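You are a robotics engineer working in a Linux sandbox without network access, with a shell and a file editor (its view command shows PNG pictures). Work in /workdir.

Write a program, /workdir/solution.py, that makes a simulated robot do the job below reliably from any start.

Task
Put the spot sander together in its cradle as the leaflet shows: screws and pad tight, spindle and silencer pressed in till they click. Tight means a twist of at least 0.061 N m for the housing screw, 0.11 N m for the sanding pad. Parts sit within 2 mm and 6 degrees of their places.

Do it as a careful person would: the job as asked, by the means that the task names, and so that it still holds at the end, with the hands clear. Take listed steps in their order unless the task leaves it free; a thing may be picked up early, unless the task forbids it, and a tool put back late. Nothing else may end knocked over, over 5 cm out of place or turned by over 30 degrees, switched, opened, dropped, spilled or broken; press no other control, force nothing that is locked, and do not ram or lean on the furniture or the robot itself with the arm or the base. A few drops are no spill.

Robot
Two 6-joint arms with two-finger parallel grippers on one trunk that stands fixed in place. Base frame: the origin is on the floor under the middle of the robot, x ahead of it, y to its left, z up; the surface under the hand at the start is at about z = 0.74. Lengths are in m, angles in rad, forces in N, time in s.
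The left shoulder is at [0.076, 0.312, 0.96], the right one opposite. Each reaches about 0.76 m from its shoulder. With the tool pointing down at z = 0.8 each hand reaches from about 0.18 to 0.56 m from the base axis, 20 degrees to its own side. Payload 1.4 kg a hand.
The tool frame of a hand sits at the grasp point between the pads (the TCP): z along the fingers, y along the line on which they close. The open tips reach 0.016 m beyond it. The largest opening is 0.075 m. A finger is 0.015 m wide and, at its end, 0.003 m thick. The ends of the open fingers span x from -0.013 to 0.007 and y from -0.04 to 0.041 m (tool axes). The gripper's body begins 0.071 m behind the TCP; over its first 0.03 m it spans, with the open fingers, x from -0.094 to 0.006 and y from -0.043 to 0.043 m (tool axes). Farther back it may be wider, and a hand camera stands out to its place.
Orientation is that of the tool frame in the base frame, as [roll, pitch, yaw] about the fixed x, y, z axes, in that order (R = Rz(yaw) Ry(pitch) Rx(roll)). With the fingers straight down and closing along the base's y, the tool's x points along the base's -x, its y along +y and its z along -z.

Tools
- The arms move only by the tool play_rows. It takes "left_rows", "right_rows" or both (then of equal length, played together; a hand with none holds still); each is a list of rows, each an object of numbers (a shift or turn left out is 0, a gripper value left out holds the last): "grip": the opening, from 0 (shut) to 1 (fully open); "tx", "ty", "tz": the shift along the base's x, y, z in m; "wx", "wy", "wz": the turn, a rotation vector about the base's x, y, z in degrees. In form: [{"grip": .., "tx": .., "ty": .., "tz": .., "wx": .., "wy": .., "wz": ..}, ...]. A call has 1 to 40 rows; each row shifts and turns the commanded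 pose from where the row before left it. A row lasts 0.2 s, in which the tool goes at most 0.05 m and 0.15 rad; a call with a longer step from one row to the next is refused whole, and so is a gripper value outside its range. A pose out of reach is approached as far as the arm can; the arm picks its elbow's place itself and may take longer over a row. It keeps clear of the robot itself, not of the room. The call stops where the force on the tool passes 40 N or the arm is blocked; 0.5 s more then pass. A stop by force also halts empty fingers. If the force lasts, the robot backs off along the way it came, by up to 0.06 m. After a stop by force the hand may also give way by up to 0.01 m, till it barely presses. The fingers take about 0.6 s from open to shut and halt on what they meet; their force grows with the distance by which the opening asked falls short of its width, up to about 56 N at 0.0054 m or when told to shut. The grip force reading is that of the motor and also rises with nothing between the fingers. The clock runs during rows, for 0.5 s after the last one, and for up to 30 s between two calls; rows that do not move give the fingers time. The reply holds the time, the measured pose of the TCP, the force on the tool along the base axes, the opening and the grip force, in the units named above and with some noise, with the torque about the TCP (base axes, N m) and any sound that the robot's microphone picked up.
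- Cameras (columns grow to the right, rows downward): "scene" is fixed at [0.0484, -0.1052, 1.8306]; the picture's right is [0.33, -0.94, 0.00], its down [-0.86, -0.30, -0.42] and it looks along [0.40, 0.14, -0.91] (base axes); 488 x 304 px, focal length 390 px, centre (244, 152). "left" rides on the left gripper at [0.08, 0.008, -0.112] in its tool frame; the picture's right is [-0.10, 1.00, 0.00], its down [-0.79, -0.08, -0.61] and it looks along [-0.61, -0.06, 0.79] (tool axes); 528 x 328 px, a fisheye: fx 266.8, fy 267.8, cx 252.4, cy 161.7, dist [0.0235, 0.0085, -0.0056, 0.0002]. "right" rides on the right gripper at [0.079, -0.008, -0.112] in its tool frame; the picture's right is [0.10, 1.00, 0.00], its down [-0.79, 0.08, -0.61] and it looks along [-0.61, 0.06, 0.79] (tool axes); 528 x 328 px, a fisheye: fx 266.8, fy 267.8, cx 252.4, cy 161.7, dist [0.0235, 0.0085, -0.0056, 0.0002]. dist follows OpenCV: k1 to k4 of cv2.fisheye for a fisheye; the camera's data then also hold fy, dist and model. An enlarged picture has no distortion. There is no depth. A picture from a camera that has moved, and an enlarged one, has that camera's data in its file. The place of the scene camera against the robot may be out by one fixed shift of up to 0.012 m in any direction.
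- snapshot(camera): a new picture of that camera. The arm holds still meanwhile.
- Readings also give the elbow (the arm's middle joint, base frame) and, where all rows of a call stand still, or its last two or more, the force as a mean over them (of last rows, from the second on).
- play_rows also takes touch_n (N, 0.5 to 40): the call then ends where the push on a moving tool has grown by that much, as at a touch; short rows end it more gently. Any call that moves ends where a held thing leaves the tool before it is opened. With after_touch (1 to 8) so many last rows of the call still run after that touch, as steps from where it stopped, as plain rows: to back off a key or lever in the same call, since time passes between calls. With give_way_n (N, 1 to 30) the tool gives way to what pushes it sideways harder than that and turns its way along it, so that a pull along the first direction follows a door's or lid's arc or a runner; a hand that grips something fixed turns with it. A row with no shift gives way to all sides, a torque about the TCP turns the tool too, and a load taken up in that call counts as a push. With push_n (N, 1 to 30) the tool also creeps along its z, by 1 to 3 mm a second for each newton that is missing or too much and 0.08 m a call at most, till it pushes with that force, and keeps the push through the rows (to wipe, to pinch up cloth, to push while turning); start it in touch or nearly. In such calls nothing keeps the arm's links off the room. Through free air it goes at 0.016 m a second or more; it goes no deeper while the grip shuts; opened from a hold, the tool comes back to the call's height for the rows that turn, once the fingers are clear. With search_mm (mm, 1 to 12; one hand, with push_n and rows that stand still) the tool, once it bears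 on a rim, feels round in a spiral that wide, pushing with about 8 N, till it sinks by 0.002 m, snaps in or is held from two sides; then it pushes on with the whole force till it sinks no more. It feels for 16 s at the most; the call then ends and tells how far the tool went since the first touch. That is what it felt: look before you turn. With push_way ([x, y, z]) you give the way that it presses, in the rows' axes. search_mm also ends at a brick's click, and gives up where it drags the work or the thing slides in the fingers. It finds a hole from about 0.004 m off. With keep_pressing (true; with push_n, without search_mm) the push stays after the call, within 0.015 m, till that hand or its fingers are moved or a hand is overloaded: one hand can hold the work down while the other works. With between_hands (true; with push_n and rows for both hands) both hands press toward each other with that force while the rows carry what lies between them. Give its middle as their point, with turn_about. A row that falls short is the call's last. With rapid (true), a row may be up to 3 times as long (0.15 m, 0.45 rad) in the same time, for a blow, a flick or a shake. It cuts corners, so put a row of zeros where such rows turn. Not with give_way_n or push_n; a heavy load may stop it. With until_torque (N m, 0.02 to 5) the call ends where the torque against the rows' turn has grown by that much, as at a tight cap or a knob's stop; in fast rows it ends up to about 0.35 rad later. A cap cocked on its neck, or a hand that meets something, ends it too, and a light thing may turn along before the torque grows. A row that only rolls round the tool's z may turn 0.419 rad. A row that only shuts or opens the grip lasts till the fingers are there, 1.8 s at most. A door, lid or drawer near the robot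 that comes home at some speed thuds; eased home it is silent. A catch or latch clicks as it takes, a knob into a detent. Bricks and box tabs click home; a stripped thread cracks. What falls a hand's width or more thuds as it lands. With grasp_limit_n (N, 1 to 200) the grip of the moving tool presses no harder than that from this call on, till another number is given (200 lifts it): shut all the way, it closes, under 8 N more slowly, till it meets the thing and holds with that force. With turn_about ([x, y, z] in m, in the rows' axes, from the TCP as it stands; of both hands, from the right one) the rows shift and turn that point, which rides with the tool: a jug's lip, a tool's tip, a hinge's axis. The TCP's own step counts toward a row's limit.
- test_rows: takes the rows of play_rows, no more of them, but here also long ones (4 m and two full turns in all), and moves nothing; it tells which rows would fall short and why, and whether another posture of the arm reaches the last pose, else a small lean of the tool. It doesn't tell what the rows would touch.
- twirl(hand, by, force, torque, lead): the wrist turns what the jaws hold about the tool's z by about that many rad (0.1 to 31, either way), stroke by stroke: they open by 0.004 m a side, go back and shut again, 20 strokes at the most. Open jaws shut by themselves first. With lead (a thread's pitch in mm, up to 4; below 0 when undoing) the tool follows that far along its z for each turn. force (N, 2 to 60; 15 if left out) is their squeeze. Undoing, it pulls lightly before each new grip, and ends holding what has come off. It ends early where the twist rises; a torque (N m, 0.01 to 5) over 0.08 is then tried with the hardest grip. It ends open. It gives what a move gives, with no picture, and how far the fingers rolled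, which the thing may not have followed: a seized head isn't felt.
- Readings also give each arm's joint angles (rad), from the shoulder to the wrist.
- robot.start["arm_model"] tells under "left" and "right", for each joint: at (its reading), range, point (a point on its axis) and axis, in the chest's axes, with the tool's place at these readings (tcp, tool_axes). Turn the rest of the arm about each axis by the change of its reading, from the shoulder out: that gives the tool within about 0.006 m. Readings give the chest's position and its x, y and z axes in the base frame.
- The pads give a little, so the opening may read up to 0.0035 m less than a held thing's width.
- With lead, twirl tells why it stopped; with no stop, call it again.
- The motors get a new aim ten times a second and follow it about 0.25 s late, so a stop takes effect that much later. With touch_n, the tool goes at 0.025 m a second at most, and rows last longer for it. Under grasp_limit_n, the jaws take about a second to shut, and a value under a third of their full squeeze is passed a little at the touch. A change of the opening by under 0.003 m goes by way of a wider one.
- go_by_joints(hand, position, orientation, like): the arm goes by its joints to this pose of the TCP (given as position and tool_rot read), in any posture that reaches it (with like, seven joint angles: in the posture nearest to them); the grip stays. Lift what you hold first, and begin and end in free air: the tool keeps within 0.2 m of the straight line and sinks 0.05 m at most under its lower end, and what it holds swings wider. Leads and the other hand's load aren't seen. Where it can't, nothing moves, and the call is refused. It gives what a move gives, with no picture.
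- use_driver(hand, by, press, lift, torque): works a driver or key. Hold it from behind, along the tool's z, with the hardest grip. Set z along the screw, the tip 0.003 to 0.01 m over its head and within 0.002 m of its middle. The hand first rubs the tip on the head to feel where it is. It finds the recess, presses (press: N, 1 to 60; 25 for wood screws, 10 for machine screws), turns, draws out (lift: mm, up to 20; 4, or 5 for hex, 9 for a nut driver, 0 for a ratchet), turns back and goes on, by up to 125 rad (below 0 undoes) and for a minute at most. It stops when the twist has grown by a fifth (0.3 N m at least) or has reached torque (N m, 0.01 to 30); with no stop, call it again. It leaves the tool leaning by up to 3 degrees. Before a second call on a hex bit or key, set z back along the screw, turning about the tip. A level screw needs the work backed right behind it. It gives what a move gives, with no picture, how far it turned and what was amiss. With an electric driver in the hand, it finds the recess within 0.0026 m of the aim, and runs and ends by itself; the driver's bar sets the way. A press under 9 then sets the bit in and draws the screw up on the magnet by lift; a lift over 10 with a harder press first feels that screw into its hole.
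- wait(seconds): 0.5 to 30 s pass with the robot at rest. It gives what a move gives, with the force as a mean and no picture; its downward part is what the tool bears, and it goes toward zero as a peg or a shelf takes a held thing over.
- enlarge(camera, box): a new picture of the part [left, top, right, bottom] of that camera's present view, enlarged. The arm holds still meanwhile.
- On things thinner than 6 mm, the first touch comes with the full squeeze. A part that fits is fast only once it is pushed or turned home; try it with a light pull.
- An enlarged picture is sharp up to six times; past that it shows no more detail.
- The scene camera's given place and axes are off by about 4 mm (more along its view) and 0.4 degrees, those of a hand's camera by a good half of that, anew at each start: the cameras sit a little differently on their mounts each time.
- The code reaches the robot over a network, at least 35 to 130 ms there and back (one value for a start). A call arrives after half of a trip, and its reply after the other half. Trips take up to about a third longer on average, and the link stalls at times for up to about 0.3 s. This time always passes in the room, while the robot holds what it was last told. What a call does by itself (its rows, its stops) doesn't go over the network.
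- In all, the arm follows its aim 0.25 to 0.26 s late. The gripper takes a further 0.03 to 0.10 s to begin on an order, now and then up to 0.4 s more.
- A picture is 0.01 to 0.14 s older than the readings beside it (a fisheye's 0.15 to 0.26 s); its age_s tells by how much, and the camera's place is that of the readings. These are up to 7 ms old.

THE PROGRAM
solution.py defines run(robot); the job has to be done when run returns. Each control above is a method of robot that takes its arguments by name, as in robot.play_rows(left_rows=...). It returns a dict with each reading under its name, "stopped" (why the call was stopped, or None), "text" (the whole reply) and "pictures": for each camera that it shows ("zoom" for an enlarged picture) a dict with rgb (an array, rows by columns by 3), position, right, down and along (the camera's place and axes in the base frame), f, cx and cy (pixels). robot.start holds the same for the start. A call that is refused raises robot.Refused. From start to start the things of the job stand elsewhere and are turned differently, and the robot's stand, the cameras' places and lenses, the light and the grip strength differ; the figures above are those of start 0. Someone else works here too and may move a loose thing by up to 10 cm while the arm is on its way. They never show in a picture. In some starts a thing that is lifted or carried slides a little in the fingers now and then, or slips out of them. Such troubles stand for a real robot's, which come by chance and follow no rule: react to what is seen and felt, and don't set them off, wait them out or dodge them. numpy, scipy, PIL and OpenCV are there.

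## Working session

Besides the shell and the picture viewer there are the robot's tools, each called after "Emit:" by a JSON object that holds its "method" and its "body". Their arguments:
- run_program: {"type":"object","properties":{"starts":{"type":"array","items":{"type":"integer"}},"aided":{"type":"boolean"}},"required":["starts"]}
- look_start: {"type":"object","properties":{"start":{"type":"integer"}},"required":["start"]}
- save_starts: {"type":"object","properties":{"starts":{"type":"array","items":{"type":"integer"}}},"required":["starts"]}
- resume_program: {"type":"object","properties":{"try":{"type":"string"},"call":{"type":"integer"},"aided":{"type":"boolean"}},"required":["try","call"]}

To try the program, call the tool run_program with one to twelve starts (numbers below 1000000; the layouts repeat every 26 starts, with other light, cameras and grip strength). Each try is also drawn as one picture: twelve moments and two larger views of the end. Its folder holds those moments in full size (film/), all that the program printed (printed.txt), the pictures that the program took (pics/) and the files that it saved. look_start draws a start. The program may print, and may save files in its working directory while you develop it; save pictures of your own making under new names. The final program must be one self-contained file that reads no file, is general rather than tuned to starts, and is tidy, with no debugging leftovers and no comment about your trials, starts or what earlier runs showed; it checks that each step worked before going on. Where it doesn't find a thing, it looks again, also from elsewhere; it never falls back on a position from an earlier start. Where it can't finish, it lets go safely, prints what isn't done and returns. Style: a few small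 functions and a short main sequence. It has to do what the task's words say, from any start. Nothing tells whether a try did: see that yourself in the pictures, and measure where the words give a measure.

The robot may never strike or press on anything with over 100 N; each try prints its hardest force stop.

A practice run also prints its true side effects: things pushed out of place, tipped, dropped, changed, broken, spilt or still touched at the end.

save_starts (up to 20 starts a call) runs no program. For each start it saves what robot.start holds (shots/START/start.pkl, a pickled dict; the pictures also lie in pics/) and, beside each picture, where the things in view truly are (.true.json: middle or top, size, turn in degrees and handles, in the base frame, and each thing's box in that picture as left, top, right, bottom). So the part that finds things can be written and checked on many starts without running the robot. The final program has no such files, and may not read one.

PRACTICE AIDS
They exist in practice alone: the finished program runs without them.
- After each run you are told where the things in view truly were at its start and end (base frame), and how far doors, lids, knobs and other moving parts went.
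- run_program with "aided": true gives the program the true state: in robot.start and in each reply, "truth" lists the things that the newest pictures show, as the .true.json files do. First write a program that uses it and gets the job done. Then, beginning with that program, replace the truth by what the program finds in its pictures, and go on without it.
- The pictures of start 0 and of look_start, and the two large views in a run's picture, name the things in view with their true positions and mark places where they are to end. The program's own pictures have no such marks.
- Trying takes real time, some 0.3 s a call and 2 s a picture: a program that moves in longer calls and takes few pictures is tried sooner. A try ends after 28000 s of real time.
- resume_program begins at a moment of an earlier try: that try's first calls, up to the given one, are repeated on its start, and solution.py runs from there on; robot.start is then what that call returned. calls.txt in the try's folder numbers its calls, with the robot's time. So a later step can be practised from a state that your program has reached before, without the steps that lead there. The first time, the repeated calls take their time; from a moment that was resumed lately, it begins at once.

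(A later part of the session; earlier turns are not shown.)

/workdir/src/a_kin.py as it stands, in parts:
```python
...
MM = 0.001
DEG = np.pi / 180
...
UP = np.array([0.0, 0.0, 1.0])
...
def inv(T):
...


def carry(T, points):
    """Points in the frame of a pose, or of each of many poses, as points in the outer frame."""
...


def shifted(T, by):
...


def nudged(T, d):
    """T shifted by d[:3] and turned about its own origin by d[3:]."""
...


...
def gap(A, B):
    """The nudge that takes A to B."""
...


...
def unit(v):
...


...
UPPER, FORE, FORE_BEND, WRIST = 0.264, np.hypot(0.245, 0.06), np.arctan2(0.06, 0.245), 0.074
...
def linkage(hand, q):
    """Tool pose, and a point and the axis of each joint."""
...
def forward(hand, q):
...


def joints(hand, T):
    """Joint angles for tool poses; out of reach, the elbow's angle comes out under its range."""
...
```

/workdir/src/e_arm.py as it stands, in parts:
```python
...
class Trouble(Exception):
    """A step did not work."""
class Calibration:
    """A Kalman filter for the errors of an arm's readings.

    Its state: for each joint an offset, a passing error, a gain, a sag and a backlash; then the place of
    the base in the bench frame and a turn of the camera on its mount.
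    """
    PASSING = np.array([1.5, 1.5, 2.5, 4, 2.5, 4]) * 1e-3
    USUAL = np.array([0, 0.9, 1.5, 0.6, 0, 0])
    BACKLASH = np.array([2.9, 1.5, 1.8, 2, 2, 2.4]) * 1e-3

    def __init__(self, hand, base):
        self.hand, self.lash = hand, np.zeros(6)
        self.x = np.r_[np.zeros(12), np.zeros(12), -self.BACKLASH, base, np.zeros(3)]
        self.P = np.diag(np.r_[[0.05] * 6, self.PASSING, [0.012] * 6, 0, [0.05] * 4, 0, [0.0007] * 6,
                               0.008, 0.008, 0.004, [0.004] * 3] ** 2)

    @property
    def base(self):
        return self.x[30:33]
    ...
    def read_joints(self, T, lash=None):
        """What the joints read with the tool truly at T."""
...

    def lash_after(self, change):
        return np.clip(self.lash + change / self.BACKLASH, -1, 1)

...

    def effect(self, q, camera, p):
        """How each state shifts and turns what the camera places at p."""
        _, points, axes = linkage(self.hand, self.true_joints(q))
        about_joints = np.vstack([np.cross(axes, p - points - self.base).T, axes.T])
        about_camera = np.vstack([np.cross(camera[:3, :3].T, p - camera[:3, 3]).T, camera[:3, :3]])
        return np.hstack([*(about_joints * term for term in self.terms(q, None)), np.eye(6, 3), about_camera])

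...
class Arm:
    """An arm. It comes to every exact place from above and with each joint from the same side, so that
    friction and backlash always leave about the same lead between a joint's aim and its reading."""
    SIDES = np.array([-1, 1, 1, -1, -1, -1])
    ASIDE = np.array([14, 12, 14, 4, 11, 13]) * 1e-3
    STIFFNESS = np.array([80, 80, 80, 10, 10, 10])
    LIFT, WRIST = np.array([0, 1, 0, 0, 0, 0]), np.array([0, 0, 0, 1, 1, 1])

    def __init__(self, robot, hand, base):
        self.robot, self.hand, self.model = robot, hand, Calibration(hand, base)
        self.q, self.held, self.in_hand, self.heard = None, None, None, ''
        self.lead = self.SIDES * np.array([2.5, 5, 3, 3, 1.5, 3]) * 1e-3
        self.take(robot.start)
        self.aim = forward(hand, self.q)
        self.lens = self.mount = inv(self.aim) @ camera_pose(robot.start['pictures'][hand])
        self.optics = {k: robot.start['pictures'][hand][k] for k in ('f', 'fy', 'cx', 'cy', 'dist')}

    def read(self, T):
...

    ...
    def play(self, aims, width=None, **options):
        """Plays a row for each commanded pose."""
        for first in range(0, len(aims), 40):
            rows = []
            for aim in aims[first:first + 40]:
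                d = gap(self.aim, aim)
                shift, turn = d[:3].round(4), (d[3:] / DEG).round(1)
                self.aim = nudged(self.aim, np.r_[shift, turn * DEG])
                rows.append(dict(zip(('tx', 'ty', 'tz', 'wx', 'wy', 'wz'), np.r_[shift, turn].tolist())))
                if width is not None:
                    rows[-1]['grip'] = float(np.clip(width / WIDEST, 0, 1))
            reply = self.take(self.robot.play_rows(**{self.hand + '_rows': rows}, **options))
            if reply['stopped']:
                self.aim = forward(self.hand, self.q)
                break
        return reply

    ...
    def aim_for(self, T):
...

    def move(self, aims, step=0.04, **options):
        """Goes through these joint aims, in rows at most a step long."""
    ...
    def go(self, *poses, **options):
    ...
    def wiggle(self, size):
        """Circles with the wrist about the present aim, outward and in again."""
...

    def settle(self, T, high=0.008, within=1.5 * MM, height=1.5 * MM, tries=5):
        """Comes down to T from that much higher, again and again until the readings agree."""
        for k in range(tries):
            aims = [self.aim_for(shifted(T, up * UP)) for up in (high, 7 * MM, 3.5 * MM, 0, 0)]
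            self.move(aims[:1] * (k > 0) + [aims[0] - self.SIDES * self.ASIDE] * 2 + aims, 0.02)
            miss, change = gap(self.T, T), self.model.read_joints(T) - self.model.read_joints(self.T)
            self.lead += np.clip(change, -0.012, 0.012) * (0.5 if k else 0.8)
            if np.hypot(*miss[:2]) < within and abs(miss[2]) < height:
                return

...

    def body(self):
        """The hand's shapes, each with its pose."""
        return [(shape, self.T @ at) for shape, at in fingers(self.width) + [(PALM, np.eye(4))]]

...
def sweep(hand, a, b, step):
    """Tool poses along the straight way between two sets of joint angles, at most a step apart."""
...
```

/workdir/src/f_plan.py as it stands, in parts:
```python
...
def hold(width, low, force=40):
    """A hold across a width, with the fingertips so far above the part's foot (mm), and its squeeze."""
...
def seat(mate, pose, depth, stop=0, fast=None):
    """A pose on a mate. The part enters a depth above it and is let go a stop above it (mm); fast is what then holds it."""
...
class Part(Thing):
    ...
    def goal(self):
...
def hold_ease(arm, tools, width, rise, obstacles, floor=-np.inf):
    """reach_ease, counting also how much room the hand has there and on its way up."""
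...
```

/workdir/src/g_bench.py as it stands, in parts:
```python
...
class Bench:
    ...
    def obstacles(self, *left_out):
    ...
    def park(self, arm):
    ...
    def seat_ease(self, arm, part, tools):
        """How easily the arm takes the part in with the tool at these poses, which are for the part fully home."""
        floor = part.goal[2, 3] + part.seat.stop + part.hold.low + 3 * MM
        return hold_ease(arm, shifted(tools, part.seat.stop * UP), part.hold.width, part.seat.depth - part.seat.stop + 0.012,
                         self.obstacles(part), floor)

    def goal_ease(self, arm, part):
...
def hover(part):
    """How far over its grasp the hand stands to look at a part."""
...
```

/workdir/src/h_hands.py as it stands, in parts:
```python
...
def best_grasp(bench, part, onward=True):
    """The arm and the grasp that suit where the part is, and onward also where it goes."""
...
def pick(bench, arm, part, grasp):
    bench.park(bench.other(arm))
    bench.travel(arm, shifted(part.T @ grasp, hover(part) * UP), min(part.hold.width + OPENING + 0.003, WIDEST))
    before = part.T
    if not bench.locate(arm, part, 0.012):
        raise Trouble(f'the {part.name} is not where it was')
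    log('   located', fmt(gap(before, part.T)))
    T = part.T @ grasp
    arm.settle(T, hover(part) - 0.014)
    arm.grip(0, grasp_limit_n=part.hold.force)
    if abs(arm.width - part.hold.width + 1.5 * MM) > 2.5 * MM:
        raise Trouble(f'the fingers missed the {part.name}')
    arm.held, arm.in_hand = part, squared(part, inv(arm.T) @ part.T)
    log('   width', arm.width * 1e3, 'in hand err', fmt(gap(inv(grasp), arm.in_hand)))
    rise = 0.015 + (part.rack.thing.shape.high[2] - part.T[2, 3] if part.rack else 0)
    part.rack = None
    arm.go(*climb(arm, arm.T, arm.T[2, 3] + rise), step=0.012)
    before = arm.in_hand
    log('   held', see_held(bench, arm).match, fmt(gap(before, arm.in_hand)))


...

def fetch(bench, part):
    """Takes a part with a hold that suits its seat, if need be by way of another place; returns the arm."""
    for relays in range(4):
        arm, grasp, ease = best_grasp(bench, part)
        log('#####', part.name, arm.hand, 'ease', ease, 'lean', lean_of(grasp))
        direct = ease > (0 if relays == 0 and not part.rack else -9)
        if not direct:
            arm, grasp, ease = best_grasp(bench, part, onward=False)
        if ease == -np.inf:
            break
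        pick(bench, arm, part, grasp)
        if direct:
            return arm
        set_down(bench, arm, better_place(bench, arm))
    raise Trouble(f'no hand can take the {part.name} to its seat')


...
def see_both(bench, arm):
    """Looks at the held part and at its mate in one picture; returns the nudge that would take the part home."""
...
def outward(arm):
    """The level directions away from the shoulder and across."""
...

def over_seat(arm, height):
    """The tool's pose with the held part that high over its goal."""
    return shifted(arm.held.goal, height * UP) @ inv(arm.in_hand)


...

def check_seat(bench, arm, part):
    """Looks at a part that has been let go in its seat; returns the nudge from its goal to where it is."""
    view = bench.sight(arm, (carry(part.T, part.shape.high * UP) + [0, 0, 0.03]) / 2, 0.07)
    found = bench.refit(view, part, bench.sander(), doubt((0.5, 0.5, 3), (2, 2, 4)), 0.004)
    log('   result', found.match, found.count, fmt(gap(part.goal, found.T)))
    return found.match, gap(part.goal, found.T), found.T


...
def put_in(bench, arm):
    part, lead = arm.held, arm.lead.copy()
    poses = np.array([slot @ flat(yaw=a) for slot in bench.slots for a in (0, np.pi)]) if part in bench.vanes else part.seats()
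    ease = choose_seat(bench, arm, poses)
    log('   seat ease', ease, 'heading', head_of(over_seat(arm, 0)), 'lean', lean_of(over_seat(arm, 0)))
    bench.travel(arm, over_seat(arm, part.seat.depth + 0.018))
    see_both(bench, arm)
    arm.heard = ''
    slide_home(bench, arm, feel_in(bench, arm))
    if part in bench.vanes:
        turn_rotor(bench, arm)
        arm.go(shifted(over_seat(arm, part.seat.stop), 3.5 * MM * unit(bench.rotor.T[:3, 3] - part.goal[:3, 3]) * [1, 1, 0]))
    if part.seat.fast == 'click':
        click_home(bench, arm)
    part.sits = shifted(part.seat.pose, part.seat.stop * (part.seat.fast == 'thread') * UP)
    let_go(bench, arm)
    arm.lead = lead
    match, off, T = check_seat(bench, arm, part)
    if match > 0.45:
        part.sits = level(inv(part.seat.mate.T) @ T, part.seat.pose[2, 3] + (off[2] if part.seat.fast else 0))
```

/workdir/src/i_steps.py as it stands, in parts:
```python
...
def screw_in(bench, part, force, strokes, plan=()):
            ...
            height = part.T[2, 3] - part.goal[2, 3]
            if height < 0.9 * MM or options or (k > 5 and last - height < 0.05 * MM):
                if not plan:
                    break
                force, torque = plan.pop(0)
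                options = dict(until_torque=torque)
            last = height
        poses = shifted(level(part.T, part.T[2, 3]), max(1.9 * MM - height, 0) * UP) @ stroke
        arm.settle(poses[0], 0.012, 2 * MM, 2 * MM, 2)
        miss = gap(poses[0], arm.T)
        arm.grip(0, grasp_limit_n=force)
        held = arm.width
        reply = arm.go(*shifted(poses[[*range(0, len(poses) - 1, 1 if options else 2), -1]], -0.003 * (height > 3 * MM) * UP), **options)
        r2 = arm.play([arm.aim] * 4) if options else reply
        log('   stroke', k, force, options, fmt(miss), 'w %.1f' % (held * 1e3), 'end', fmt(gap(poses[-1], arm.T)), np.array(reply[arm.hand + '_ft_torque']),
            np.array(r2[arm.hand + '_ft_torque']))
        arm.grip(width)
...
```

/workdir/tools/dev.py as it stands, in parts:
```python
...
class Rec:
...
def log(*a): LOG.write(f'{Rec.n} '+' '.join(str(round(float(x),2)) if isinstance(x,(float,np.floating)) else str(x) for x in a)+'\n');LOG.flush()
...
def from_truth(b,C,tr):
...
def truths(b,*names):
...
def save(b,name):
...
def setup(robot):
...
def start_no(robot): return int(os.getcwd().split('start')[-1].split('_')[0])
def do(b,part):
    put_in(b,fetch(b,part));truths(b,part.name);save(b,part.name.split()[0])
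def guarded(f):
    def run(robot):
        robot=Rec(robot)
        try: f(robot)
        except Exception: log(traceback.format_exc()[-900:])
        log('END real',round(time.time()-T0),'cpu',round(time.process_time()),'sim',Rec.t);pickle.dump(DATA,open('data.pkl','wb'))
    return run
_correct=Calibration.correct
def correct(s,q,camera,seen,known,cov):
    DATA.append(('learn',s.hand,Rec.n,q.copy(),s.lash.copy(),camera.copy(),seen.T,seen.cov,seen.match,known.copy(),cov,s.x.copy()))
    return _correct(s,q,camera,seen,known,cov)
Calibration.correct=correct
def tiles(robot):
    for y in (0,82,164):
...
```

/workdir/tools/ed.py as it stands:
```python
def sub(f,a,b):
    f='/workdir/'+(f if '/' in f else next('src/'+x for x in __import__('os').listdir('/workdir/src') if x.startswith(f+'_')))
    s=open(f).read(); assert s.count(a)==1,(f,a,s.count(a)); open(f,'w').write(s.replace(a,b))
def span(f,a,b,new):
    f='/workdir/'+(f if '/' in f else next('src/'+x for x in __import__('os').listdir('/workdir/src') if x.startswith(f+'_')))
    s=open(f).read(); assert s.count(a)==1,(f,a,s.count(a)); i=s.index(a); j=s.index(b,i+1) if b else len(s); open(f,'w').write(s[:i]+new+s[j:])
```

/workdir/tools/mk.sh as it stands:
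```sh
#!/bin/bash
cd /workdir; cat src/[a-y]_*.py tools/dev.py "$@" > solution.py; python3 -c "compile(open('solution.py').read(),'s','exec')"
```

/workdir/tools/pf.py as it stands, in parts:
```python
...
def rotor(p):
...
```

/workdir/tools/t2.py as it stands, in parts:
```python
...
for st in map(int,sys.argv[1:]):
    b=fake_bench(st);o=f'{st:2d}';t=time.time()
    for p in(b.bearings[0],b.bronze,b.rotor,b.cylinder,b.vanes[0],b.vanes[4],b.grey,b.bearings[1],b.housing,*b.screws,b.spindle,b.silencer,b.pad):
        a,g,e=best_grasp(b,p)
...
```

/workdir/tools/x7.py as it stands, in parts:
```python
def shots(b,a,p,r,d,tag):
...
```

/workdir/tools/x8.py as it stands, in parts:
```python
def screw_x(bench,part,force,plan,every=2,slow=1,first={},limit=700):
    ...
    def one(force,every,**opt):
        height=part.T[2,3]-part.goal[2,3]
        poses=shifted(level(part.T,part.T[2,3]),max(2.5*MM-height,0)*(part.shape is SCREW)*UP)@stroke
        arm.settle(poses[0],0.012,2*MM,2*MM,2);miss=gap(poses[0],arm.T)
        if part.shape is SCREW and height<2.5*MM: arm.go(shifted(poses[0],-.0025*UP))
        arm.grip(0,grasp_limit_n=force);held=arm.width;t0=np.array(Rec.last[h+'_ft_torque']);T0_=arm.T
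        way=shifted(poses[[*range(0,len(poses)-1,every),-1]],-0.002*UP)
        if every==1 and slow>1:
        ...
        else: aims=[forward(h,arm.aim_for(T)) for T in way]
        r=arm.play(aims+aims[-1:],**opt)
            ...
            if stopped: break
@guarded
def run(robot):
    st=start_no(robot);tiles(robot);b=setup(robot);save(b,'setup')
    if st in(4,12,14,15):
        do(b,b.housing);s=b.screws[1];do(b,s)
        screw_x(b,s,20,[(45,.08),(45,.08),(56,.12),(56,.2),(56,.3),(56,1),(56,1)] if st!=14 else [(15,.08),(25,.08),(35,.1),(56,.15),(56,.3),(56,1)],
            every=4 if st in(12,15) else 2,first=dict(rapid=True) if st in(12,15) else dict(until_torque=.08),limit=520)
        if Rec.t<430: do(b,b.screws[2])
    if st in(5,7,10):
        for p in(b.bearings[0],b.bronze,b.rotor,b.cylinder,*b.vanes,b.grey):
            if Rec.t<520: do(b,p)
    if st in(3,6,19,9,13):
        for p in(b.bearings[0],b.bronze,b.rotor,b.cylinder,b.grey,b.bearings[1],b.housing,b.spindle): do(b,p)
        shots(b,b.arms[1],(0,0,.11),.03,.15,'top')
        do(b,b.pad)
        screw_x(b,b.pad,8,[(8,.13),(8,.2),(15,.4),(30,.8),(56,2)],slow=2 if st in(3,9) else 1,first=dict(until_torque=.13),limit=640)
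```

View /workdir/v/a.png

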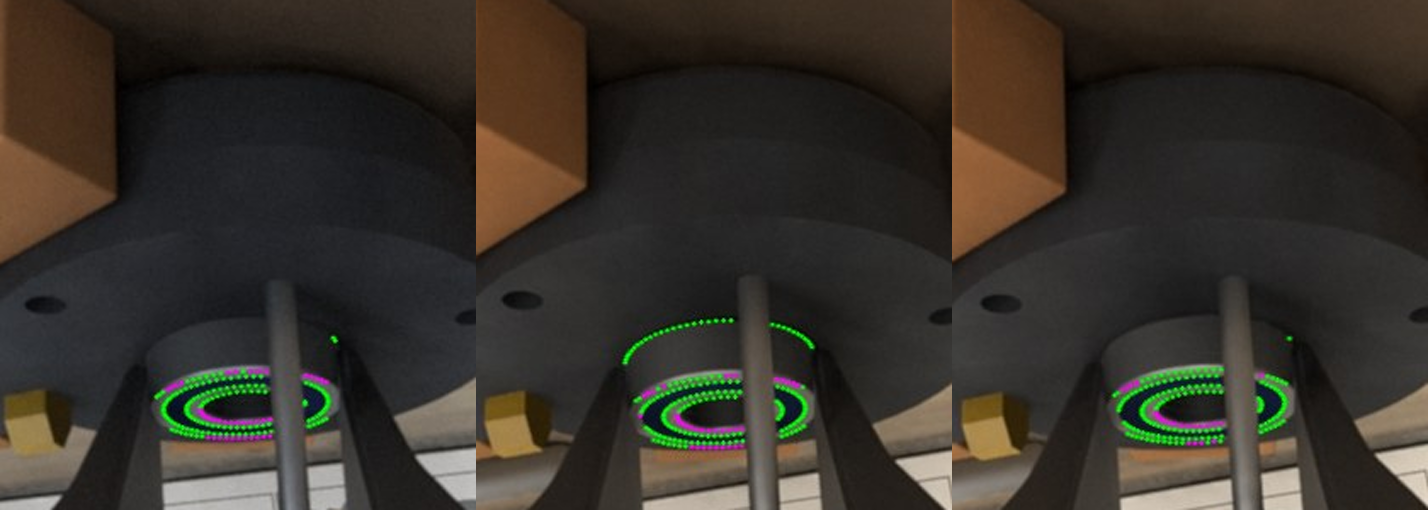

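```bash
cd /workdir; grep -v "miss out" runs/019_start3/log.txt | tail -22 | cut -c1-140 | grep -v "^  File\|^    [a-z~^]\|^ *[~^]"; echo; grep -v "miss out\|see CRADLE" runs/019_start5/log.txt | sed -n '/saved cylinder/,$p' | cut -c1-130 | grep -v "^  File\|^    [a-z~^]\|^ *[~^]" | head -48
```

```text
205    width 55.6 in hand err [-1.2 0.0 -0.9 0.0 -0.1 0.1]
207    held 0.82 [0.2 -0.0 0.3 -0.2 0.0 0.1]
207    seat ease 0.82 heading 29.05 lean 17.91
208   ! stopped in row 10 (left hand): the held thing left the tool; the commanded pose is now the measured one
208 Traceback (most recent call last):
<run_path>.Trouble: the left arm was stopped on its way

208 END real 470 cpu 15 sim 249.1

243 == saved cylinder real 537 sim 288.7
243 ##### vane left ease 0.91 lean 12.0
245    in rack 0.78 [-0.1 -0.0 -0.0 -0.0 -0.1 -0.1] [59.0 239.7 -0.0 0.0 -0.0 -0.1]
245    located [-1.3 -0.3 -0.0 0.0 -0.1 -0.3]
248    width 1.9 in hand err [-0.4 -0.0 -0.5 -0.0 -0.1 -0.0]
250    held 0.74 [0.0 -0.1 -1.5 -0.1 -0.2 -0.1]
250    seat ease 0.98 heading -18.47 lean 11.71
262    down False out 0.29 across 0.04 in by 2.1 [ 0.83 -0.48 -0.91]
264    see VANE 0.0 0 [-0.0 -0.0 -0.0 0.0 0.0 0.0]
264    home 1.5 out 0.16 across -0.17 height 9.6 [ 0.89 -0.35 -1.01]
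264    rotor off -1.42 turn 1.42 [-1.5 1.0 44.0 0.0 0.0 -19.7]
269    result 0.88 46 [0.1 -0.1 2.1 0.5 -0.0 0.1]
269    TRUE rotor vane [12. -5. 56.] -19.0 0
269 == saved vane real 596 sim 320.5
269 ##### vane left ease 0.91 lean 12.0
271    in rack 0.81 [-0.0 -0.0 -0.0 -0.1 -0.0 -0.3] [58.4 239.5 -0.0 0.1 -0.0 -0.1]
271    located [-0.6 -0.3 -0.0 -0.0 -0.1 -0.3]
273    width 2.2 in hand err [-1.4 0.0 -1.9 0.0 -0.1 0.0]
275    held 0.73 [0.2 -0.5 -0.5 0.1 0.1 -0.1]
275    seat ease 0.95 heading -55.83 lean 12.06
284    down False out -0.69 across 0.88 in by 1.1 [ 0.4  -0.3  -0.01]
287    see VANE 0.0 0 [-0.0 0.0 -0.0 0.0 0.0 0.0]
287    down True out 0.36 across 0.27 in by 9.1 [-0.11 -1.17  2.46]
287    rotor off 2.8 turn -2.8 [-1.3 1.0 44.0 0.0 0.0 -15.5]
292    result 0.99 13 [0.2 0.0 1.2 -0.2 0.9 -0.1]
292    TRUE rotor vane [-8. 10. 56.] -51.0 0
292    TRUE rotor vane [12. -4. 56.] -16.0 0
292 == saved vane real 661 sim 350.5
292 ##### vane left ease 0.9 lean 12.0
294    in rack 0.8 [-0.1 0.0 -0.0 0.0 -0.1 -0.2] [58.3 240.2 -0.0 0.1 -0.1 -0.2]
294    located [-0.2 0.7 -0.0 0.0 -0.1 -0.4]
296    width 1.9 in hand err [-0.4 -0.0 -1.8 -0.0 -0.4 -0.0]
298    held 0.77 [0.0 -0.2 -0.5 -0.1 0.0 -0.1]
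298    seat ease 0.91 heading 20.37 lean 11.64
315    down False out -1.27 across -0.18 in by -0.6 [ 1.02 -0.18 -0.33]
318    down True out 1.07 across 1.35 in by 4.2 [ 0.69 -1.46 -3.89]
360    down False out -0.64 across 0.25 in by -0.8 [ 0.01  0.12 -0.82]
363    see VANE 0.0 0 [-0.0 -0.0 -0.0 0.0 0.0 0.0]
363    down True out 1.60 across 1.24 in by 8.8 [-0.3  -0.62 -3.6 ]
378    see VANE 0.58 28 [-0.0 0.1 0.1 0.0 -0.0 -0.0]
391    down False out -0.25 across 0.01 in by -0.6 [ 0.14 -0.46 -0.66]
394    see VANE 0.0 0 [0.0 0.0 0.0 0.0 0.0 0.0]
394    down True out 1.73 across 1.55 in by 9.6 [-0.13 -1.14 -4.84]
404    down False out -1.26 across 0.11 in by -1.5 [ 0.29  0.11 -0.54]
407    see VANE 0.0 0 [-0.0 0.0 0.0 0.0 0.0 0.0]
407    down True out 1.83 across 1.17 in by 6.4 [-0.14 -1.03 -2.15]
423    down False out -0.64 across 0.46 in by -0.0 [ 0.34 -0.07 -0.6 ]
426    see VANE 0.0 0 [0.0 0.0 0.0 0.0 0.0 0.0]
```

```bash
cd /workdir; ls runs/019_start3/film | tr '\n' ' '; tail -4 runs/019_start3/calls.txt; grep -n "cylinder" runs/019_start3/log.txt | head; sed -n '/##### cylinder/,/Traceback/p' runs/019_start3/log.txt | cut -c1-200; cat runs/019_start3/printed.txt | head; ls runs/019_start3 | grep -v jpg
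```

```text
00_0s.png 01_20s.png 02_39s.png 03_51s.png 04_72s.png 05_90s.png 06_110s.png 07_136s.png 08_165s.png 09_186s.png 10_222s.png 11_249s.png 205 245.4 s play_rows
206 246.6 s play_rows
207 246.6 s enlarge
208 249.1 s play_rows
80:200 ##### cylinder left ease 0.95 lean 18.0
91:    for p in(b.bearings[0],b.bronze,b.rotor,b.cylinder,b.grey,b.bearings[1],b.housing,b.spindle): do(b,p)
200 ##### cylinder left ease 0.95 lean 18.0
202    located [0.8 -1.2 -0.0 -0.1 0.0 -0.3]
205    width 55.6 in hand err [-1.2 0.0 -0.9 0.0 -0.1 0.1]
207    held 0.82 [0.2 -0.0 0.3 -0.2 0.0 0.1]
207    seat ease 0.82 heading 29.05 lean 17.91
208   ! stopped in row 10 (left hand): the held thing left the tool; the commanded pose is now the measured one
208 Traceback (most recent call last):
calls.txt
data.pkl
film
film.png
log.txt
pics
printed.txt
s_0030_setup.pkl
s_0090_bearing.pkl
s_0120_bronze.pkl
s_0200_rotor.pkl
solution.py
```

View /workdir/runs/019_start3/film.png

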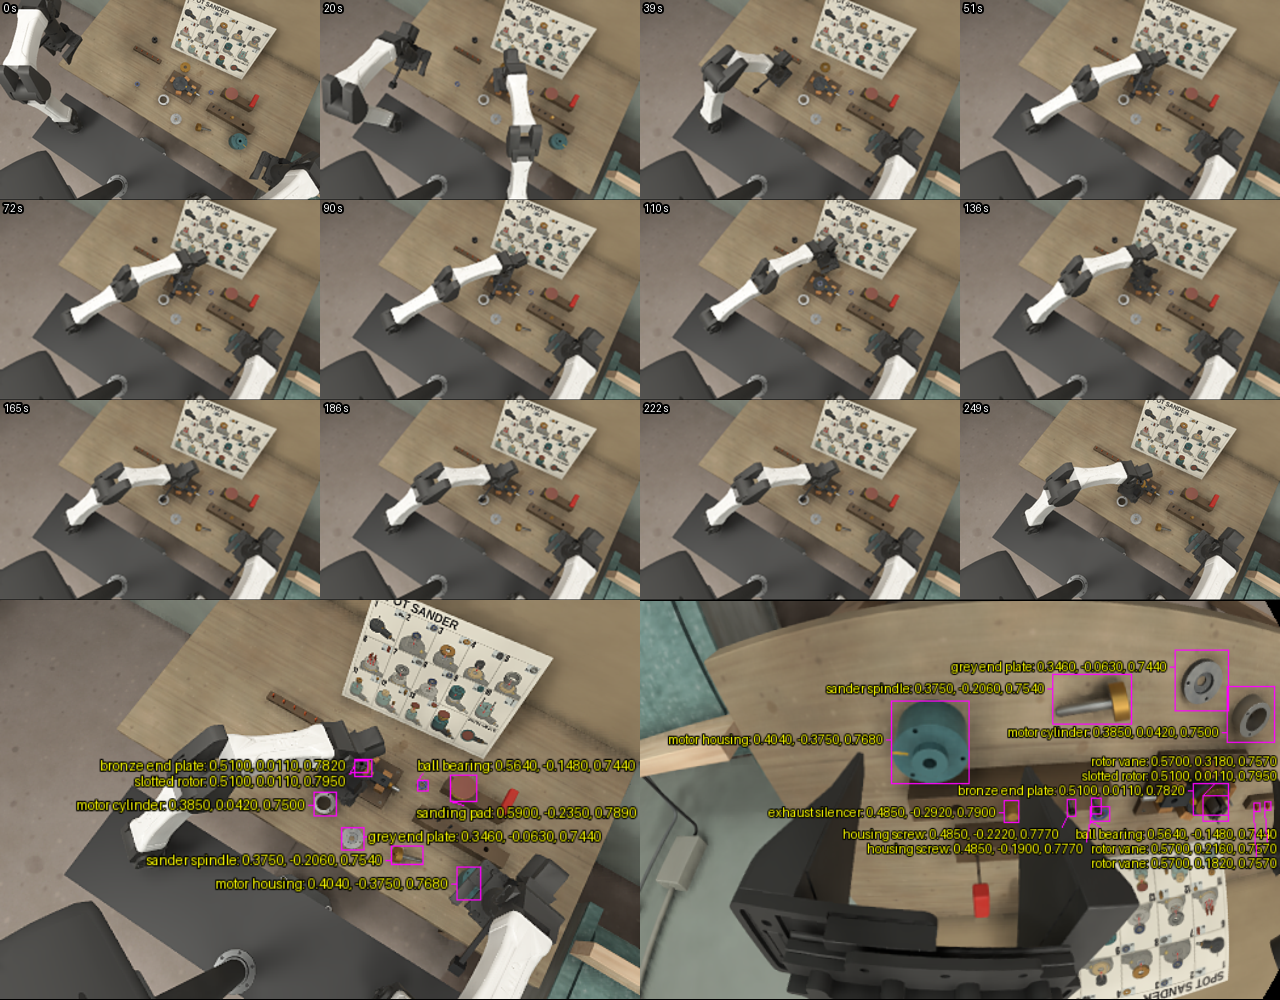

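```bash
cd /workdir
cat > /tmp/e.py <<'E'
exec(open('/workdir/tools/ed.py').read())
span('e',"    def lash_after(self","    def effect(",'''    def follow(self, change):
        """Takes a change of the joints' aims through their friction and their backlash."""
        pull = self.drag + change
        self.drag = np.clip(pull, -self.FRICTION, self.FRICTION)
        self.lash = np.clip(self.lash + (pull - self.drag) / self.BACKLASH, -1, 1)

    def moved(self, change):
        keep = np.ones(len(self.x))
        keep[6:12] = np.exp(-np.linalg.norm(change) / 0.4 - 0.02)
        self.x, self.P = self.x * keep, self.P * np.outer(keep, keep)
        self.P[6:12, 6:12] += np.diag((1 - keep[6:12] ** 2) * self.PASSING ** 2)

''')
sub('e',"self.hand, self.lash = hand, np.zeros(6)","self.hand, self.lash, self.drag = hand, np.zeros(6), np.zeros(6)")
sub('e',"    BACKLASH = np.array([2.9, 1.5, 1.8, 2, 2, 2.4]) * 1e-3\n","    BACKLASH = np.array([2.9, 1.5, 1.8, 2, 2, 2.4]) * 1e-3\n    FRICTION = np.array([3.5, 6, 4, 3, 2, 3]) * 1e-3\n")
sub('e',"""                self.aim = nudged(self.aim, np.r_[shift, turn * DEG])
""","""                before, self.aim = self.aim, nudged(self.aim, np.r_[shift, turn * DEG])
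                self.model.follow(joints(self.hand, self.aim) - joints(self.hand, before))
""")
sub('e',"np.array([2.5, 5, 3, 3, 1.5, 3]) * 1e-3","np.array([4.5, 6, 3, 3, 2, 3]) * 1e-3")
sub('e',"    LIFT, WRIST = np.array([0, 1, 0, 0, 0, 0]), np.array([0, 0, 0, 1, 1, 1])\n","")
span('e',"    def settle(self","    def body(self):",'''    def shove(self, by, step):
        """Moves the present aim so that a free tool would shift by that much."""
        self.move([joints(self.hand, self.aim) + self.aim_for(shifted(self.T, by)) - self.aim_for(self.T)] * 2, step)

    def drop(self, T, high=0.01, fine=False):
        """Joint aims that come down to T from that much higher. In a fine drop the shoulder does not turn."""
        aims = [self.aim_for(shifted(T, up * UP)) for up in (high, 6.6 * MM, 3.3 * MM, 0, 0)]
        return [aims[0] - self.SIDES * self.ASIDE * (np.arange(6) >= fine)] * 2 + aims

    def change_for(self, T, fine=False):
        """The change of the joints that takes the tool to T; a fine one leaves the shoulder's turn to the wrist."""
        change = self.model.read_joints(T) - self.model.read_joints(self.T)
        if not fine:
            return change
        _, points, axes = linkage(self.hand, self.q)
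        tip = carry(forward(self.hand, self.q) @ self.in_hand, [0, 0, 0])
        J = np.vstack([np.cross(axes, tip - points).T / (0.1 * MM), axes.T / (0.5 * DEG)])
        return np.r_[0, np.linalg.lstsq(J[:, 1:], J @ change, rcond=None)[0]]

    def settle(self, T, high, within=1.5 * MM, tries=5):
        """Drops to T until the readings agree."""
        for k in range(tries):
            aims = self.drop(T, high)
            self.move(aims[2:3] * (k > 0) + aims, 0.02)
            miss = gap(self.T, T)
            self.lead += np.clip(self.change_for(T), -0.012, 0.012) * (0.5 if k else 0.7)
            if max(np.hypot(*miss[:2]), abs(miss[2])) < within:
                return

''')
sub('h',"arm.settle(T, hover(part) - 0.014)","arm.settle(T, max(hover(part) - 0.014, 0.01))")
span('h',"def over_seat(","def check_seat(",'''def over_seat(arm, height, aside=(0, 0)):
    """The tool's pose with the held part that high over its goal, and that far outward and across."""
    return shifted(arm.held.goal, height * UP + aside @ outward(arm)) @ inv(arm.in_hand)


def align(bench, arm, aside, fine):
    """Brings the held part over its seat, and leaves in the arm's lead what it took to get it there."""
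    height = arm.held.seat.depth + 5 * MM
    for k in range(7):
        aims = arm.drop(over_seat(arm, height, aside), fine=fine)
        arm.move(aims, 0.02)
        see_both(bench, arm)
        T = over_seat(arm, height, aside)
        miss = gap(arm.T @ arm.in_hand, T @ arm.in_hand)
        out, across = outward(arm) @ miss[:3]
        log('   miss out %.2f across %.2f z %.1f' % (out / MM, across / MM, miss[2] / MM), miss[3:] / DEG, fine, (arm.lead * 1e3).round())
        coarse, fine = not fine, abs(arm.change_for(T)[0]) < 0.006
        done = fine and abs(across) < 0.35 * MM and abs(out) < 1.2 * MM and abs(miss[2]) < 2.5 * MM and np.abs(miss[3:]).max() < 1.7 * DEG
        aim = aims[-1] + arm.change_for(T, fine) * (0.8 if coarse else 0.6) * ([0, 1, 1, 1, 0, 0] if done else 1)
        if coarse and fine:
            aim[0] = arm.q[0]
        arm.lead += aim - arm.aim_for(T)
        if done:
            break


LANDINGS = np.array([(-1, 0.2), (-2, 0.2), (-1, 0), (0, 0.2), (-2.5, 0.6), (-1.5, -0.3), (-0.5, 0.9), (-1.5, -0.6)]) * MM


def feel_in(bench, arm):
    """Lowers the held part until it has entered its seat, and tells how high over its goal it then is.

    A part pressed on a rim slides most easily outward, so it lands a little inward and is swept across the mouth.
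    """
    depth = arm.held.seat.depth
    for k, aside in enumerate(LANDINGS):
        align(bench, arm, aside, k > 0)
        arm.go(*[over_seat(arm, depth - down * MM, aside) for down in range(-4, 6)])
        for nudge in range(3):
            miss = see_both(bench, arm)
            (out, across), inside = outward(arm) @ miss[:3], depth + miss[2]
            log('   down', nudge, 'out %.2f across %.2f' % (out / MM, across / MM), 'in by %.1f' % (inside / MM), miss[3:] / DEG)
            if inside > min(1.8 * MM, depth / 2) and np.hypot(out, across) < 1.1 * MM + 0.15 * inside:
                return -miss[2]
            if nudge == 2 or abs(across) > 1.2 * MM or out < -1.6 * MM:
                break
            if nudge == 0 and (out > 0.3 * MM or inside < -0.3 * MM):
                arm.shove((min(inside, 0) - 2 * MM) * UP + (out + 3 * MM) * (out > 0) * outward(arm)[0], 0.001)
            else:
                arm.wiggle(0.03)
    raise Trouble(f'the {arm.held.name} does not go in')


def slide_home(bench, arm, height):
    """Lowers a part that has entered its seat to where it is let go."""
    depth, stop = arm.held.seat.depth, arm.held.seat.stop
    near = 0.7 * MM
    for extra in np.array([3, 3, 6, 6, 9, 9, 0]) * MM:
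        if height < stop + near:
            return
        if near > 0.7 * MM:
            arm.wiggle(0.025)
        arm.go(*[over_seat(arm, h) for h in np.arange(height - 0.012, stop, -0.012)], over_seat(arm, stop - extra), step=0.004)
        miss = see_both(bench, arm)
        log('   home', extra / MM, 'out %.2f across %.2f' % tuple(outward(arm) @ miss[:3] / MM), 'height %.1f' % (-miss[2] / MM), miss[3:] / DEG)
        height, near = -miss[2], np.clip((depth - stop) / 3, 1.6 * MM, 3 * MM)
    raise Trouble(f'the {arm.held.name} sticks')


''')
sub('h',"""        arm.go(shifted(over_seat(arm, part.seat.stop), 3.5 * MM * unit(bench.rotor.T[:3, 3] - part.goal[:3, 3]) * [1, 1, 0]))
""","""        arm.shove(3.5 * MM * unit((bench.rotor.T[:3, 3] - part.goal[:3, 3]) * [1, 1, 0]), 0.002)
""")
sub('h',"def fetch(bench, part):",'''def choose_twin(bench, first, second):
    """Of two loose parts that are alike, lets the first be the one that is easier to take to its seat."""
    ease = best_grasp(bench, first)[2]
    first.place, second.place = second.place, first.place
    if best_grasp(bench, first)[2] < ease:
        first.place, second.place = second.place, first.place


def fetch(bench, part):''')
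sub('g',"""        return hold_ease(arm, shifted(tools, part.seat.stop * UP), part.hold.width, part.seat.depth - part.seat.stop + 0.012,
                         self.obstacles(part), floor)
""","""        rise = part.seat.depth - part.seat.stop + 0.012
        ease = hold_ease(arm, shifted(tools, part.seat.stop * UP), part.hold.width, rise, self.obstacles(part), floor)
        return ease - np.maximum(np.arccos(np.minimum(-tools[..., 2, 2], 1)) - 20 * DEG, 0)
""")
sub('h',"direct = ease > (0 if","direct = ease > (-0.3 if")
sub('tools/x8.py',"arm.settle(poses[0],0.012,2*MM,2*MM,2)","arm.settle(poses[0],0.012,2*MM,2)")
sub('i',"arm.settle(poses[0], 0.012, 2 * MM, 2 * MM, 2)","arm.settle(poses[0], 0.012, 2 * MM, 2)")
sub('tools/t2.py',"t=time.time()\n","t=time.time();choose_twin(b,*b.bearings)\n")
E
python3 /tmp/e.py && (python3 tools/t2.py 0 1 2 3 4 5 6 7 8 9 > /tmp/a.txt & python3 tools/t2.py 10 11 12 13 14 15 16 17 18 19 > /tmp/b.txt; wait; cat /tmp/a.txt /tmp/b.txt | sed 's/ | /|/g; s/ S[lr][0-9]*@[0-9]*//g' | cut -c1-330)
```

```text
 0|bea r0.6@18|bro l0.8@18|rot l0.9@24|cyl l0.7@30|van l0.8@18|van l0.8@18|gre r0.9@18|bea r1.1@18|hou pick0.9 goal0.9|scr r0.5@30|scr r1.0@18|scr r0.3@30|spi r-0.3@60|sil r1.2@12|pad r0.9@24 11
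 1|bea r0.8@12|bro r0.8@24|rot l0.9@24|cyl r0.3@-6|van l0.7@24|van l0.7@24|gre r1.1@12|bea r1.0@24|hou r1.1@18|scr r0.8@24|scr r1.0@18|scr r0.8@24|spi r0.4@36|sil r1.2@12|pad r1.0@18 11
 2|bea r0.6@18|bro r0.9@18|rot l1.1@18|cyl l1.1@18|van l0.8@18|van l0.8@18|gre r0.1@18|bea l1.1@18|hou r0.3@-24|scr r0.5@30|scr r1.0@18|scr r0.3@30|spi pick-inf goal0.8|sil r1.2@12|pad r0.9@24 12
 3|bea r0.6@18|bro l0.1@36|rot l0.7@30|cyl l0.9@18|van l0.8@18|van l0.8@18|gre l1.0@18|bea l1.1@18|hou r0.9@24|scr r0.5@30|scr r1.0@18|scr r0.3@30|spi r0.4@36|sil r1.2@12|pad r0.9@24 11
 4|bea l0.5@24|bro r1.0@12|rot r0.9@24|cyl l0.8@24|van l0.7@24|van l0.7@24|gre r-1.9@12|bea r1.0@24|hou r0.9@18|scr r0.8@24|scr r1.0@18|scr r0.8@24|spi r-0.2@60|sil r1.2@12|pad r1.0@18 11
 5|bea l0.8@12|bro pick0.8 goal0.8|rot l1.0@18|cyl l1.1@12|van l0.9@12|van l0.9@12|gre l1.0@12|bea r0.8@24|hou r0.7@30|scr l0.5@36|scr r0.9@24|scr r0.0@36|spi r-0.1@54|sil r1.1@18|pad r0.7@30 10
 6|bea r0.9@6|bro r-1.1@42|rot r1.0@18|cyl r0.5@36|van l0.6@30|van l0.6@30|gre r0.6@6|bea r1.2@12|hou r1.1@12|scr r1.0@18|scr r1.0@18|scr r1.0@18|spi r0.3@36|sil r1.2@12|pad r1.0@18 12
 7|bea l0.8@6|bro l0.8@6|rot l1.1@12|cyl l1.2@12|van l0.9@12|van l0.9@12|gre l1.2@12|bea l0.6@36|hou pick1.0 goal1.0|scr l0.8@24|scr r0.7@30|scr l0.3@36|spi pick-inf goal0.9|sil r0.9@24|pad r0.6@36 13
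 8|bea r0.8@12|bro l0.7@24|rot l0.9@24|cyl l0.9@24|van l0.7@24|van l0.7@24|gre r1.2@12|bea r1.0@18|hou r0.8@24|scr r0.8@24|scr r1.0@18|scr r0.8@24|spi r-0.6@72|sil r1.2@12|pad r1.0@18 12
 9|bea r0.6@18|bro l-0.4@48|rot l1.0@18|cyl l0.9@18|van l0.8@18|van l0.8@18|gre l1.1@18|bea l1.1@18|hou r0.3@-24|scr r0.5@30|scr r1.0@18|scr r0.3@30|spi l0.2@42|sil r1.2@12|pad r0.9@24 11
10|bea l0.6@18|bro l0.8@18|rot l1.0@18|cyl l1.1@18|van l0.8@18|van l0.8@18|gre r1.1@18|bea l1.1@18|hou r0.7@24|scr r0.5@30|scr r1.0@18|scr r0.3@30|spi r-0.3@66|sil r1.2@12|pad r0.9@24 11
11|bea r0.6@18|bro l0.6@24|rot l1.1@18|cyl pick-inf goal0.9|van l0.8@18|van l0.8@18|gre r-1.1@30|bea l1.1@18|hou r0.9@24|scr r0.5@30|scr r1.0@18|scr r0.3@30|spi r0.4@36|sil r1.2@12|pad r0.9@24 11
12|bea r0.6@18|bro l0.7@18|rot l1.1@18|cyl l1.1@18|van l0.8@18|van l0.8@18|gre r0.8@24|bea r1.1@18|hou r0.9@24|scr r0.5@30|scr r1.0@18|scr r0.3@30|spi r-0.3@60|sil r1.2@12|pad r0.9@24 11
13|bea r0.6@18|bro l0.7@18|rot l0.9@24|cyl l0.3@-18|van l0.8@18|van l0.8@18|gre r0.5@30|bea l1.1@18|hou r0.9@24|scr r0.5@30|scr r1.0@18|scr r0.3@30|spi r-0.1@-36|sil r1.2@12|pad r0.9@24 10
14|bea r0.8@12|bro l0.7@24|rot r1.2@12|cyl l0.8@24|van l0.7@24|van l0.7@24|gre r1.0@12|bea l1.0@24|hou r1.0@18|scr r0.8@24|scr r1.0@18|scr r0.8@24|spi r0.1@-36|sil r1.2@12|pad r1.0@18 12
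15|bea r0.9@6|bro r0.9@12|rot r0.7@30|cyl r0.7@12|van l0.6@30|van l0.6@30|gre r0.7@12|bea l0.8@30|hou r1.0@12|scr r1.0@18|scr r1.0@18|scr r1.0@18|spi r-0.5@72|sil r1.2@12|pad r1.0@18 13
16|bea r0.6@18|bro l0.8@18|rot r0.5@36|cyl l1.0@18|van l0.8@18|van l0.8@18|gre r0.8@24|bea l1.1@18|hou l1.0@18|scr r0.5@30|scr r1.0@18|scr r0.3@30|spi pick-inf goal0.8|sil r1.2@12|pad r0.9@24 13
17|bea r0.6@18|bro l0.7@18|rot l1.1@18|cyl r1.0@18|van l0.8@18|van l0.8@18|gre r-1.8@24|bea l1.1@18|hou pick1.0 goal0.9|scr r0.5@30|scr r1.0@18|scr r0.3@30|spi r0.3@42|sil r1.2@12|pad r0.9@24 13
18|bea r0.6@18|bro l-1.4@36|rot l1.1@18|cyl l1.0@18|van l0.8@18|van l0.8@18|gre r1.1@18|bea r1.1@18|hou r0.9@24|scr r0.5@30|scr r1.0@18|scr r0.3@30|spi r0.3@42|sil r1.2@12|pad r0.9@24 11
19|bea r1.0@0|bro r0.8@24|rot r1.2@12|cyl l0.7@30|van r0.7@24|van l0.6@30|gre r0.4@12|bea l0.8@30|hou r1.1@12|scr r1.1@12|scr r1.0@18|scr r1.1@12|spi r0.3@36|sil r1.2@12|pad r1.1@12 13
```

```bash
cd /workdir; cat > /tmp/e.py <<'E'
exec(open('/workdir/tools/ed.py').read())
span('tools/dev.py',"def do(b,part):","def guarded(",'''def do(b,part):
    for k in range(3):
        try:
            if part is b.bearings[0]: choose_twin(b,*b.bearings)
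            put_in(b,fetch(b,part));truths(b,part.name);save(b,part.name.split()[0]);return
        except Trouble as e:
            log('TROUBLE',e)
            if any(a.held and a.width>part.hold.width/3 for a in b.arms) or part.place is None: raise
            for a in b.arms: a.held=None;b.park(a)
            tr=b.robot.snapshot(camera='scene')['truth']
            tr=[x for x in tr if np.hypot(*(np.array(x['centre'])-b.C)[:2])>.06]
            if sum(x['name']=='ball bearing' for x in tr)==1: tr=tr+[x for x in tr if x['name']=='ball bearing']
            from_truth(b,b.C,tr)
    raise Trouble('gave up')
''')
sub('tools/dev.py',"log(traceback.format_exc()[-900:])","log(' | '.join(l.strip() for l in traceback.format_exc().split('\\n') if l.startswith('  File') or l[:1].strip())[-420:])")
span('tools/x8.py',"@guarded","",'''@guarded
def run(robot):
    st=start_no(robot)
    if st==0: tiles(robot)
    b=setup(robot);save(b,'setup')
    if st in(4,12,14,15):
        do(b,b.bronze);do(b,b.housing);s=b.screws[1];do(b,s)
        screw_x(b,s,20,[(45,.08),(45,.08),(56,.12),(56,.2),(56,.3),(56,1),(56,1)] if st!=14 else [(15,.08),(25,.08),(35,.1),(56,.15),(56,.3),(56,1)],
            every=4 if st in(12,15) else 2,first=dict(rapid=True) if st in(12,15) else dict(until_torque=.08),limit=560)
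        for s in b.screws[2],b.screws[0]:
            if Rec.t<520: do(b,s)
    if st in(5,10):
        for p in(b.bearings[0],b.bronze,b.rotor,b.cylinder,*b.vanes,b.grey,b.bearings[1],b.housing):
            if Rec.t<560: do(b,p)
    if st in(0,3,6,19,9,13):
        for p in(b.bearings[0],b.bronze,b.rotor,b.cylinder,b.grey,b.bearings[1],b.housing,b.spindle): do(b,p)
        shots(b,b.arms[1],(0,0,.11),.03,.15,'top')
        do(b,b.pad)
        screw_x(b,b.pad,8,[(8,.13),(8,.2),(15,.4),(30,.8),(56,2)],slow=2 if st in(3,9,0) else 1,first=dict(until_torque=.13),limit=660)
''')
E
python3 /tmp/e.py; tools/mk.sh tools/x8.py
```

```text
(no output)
```

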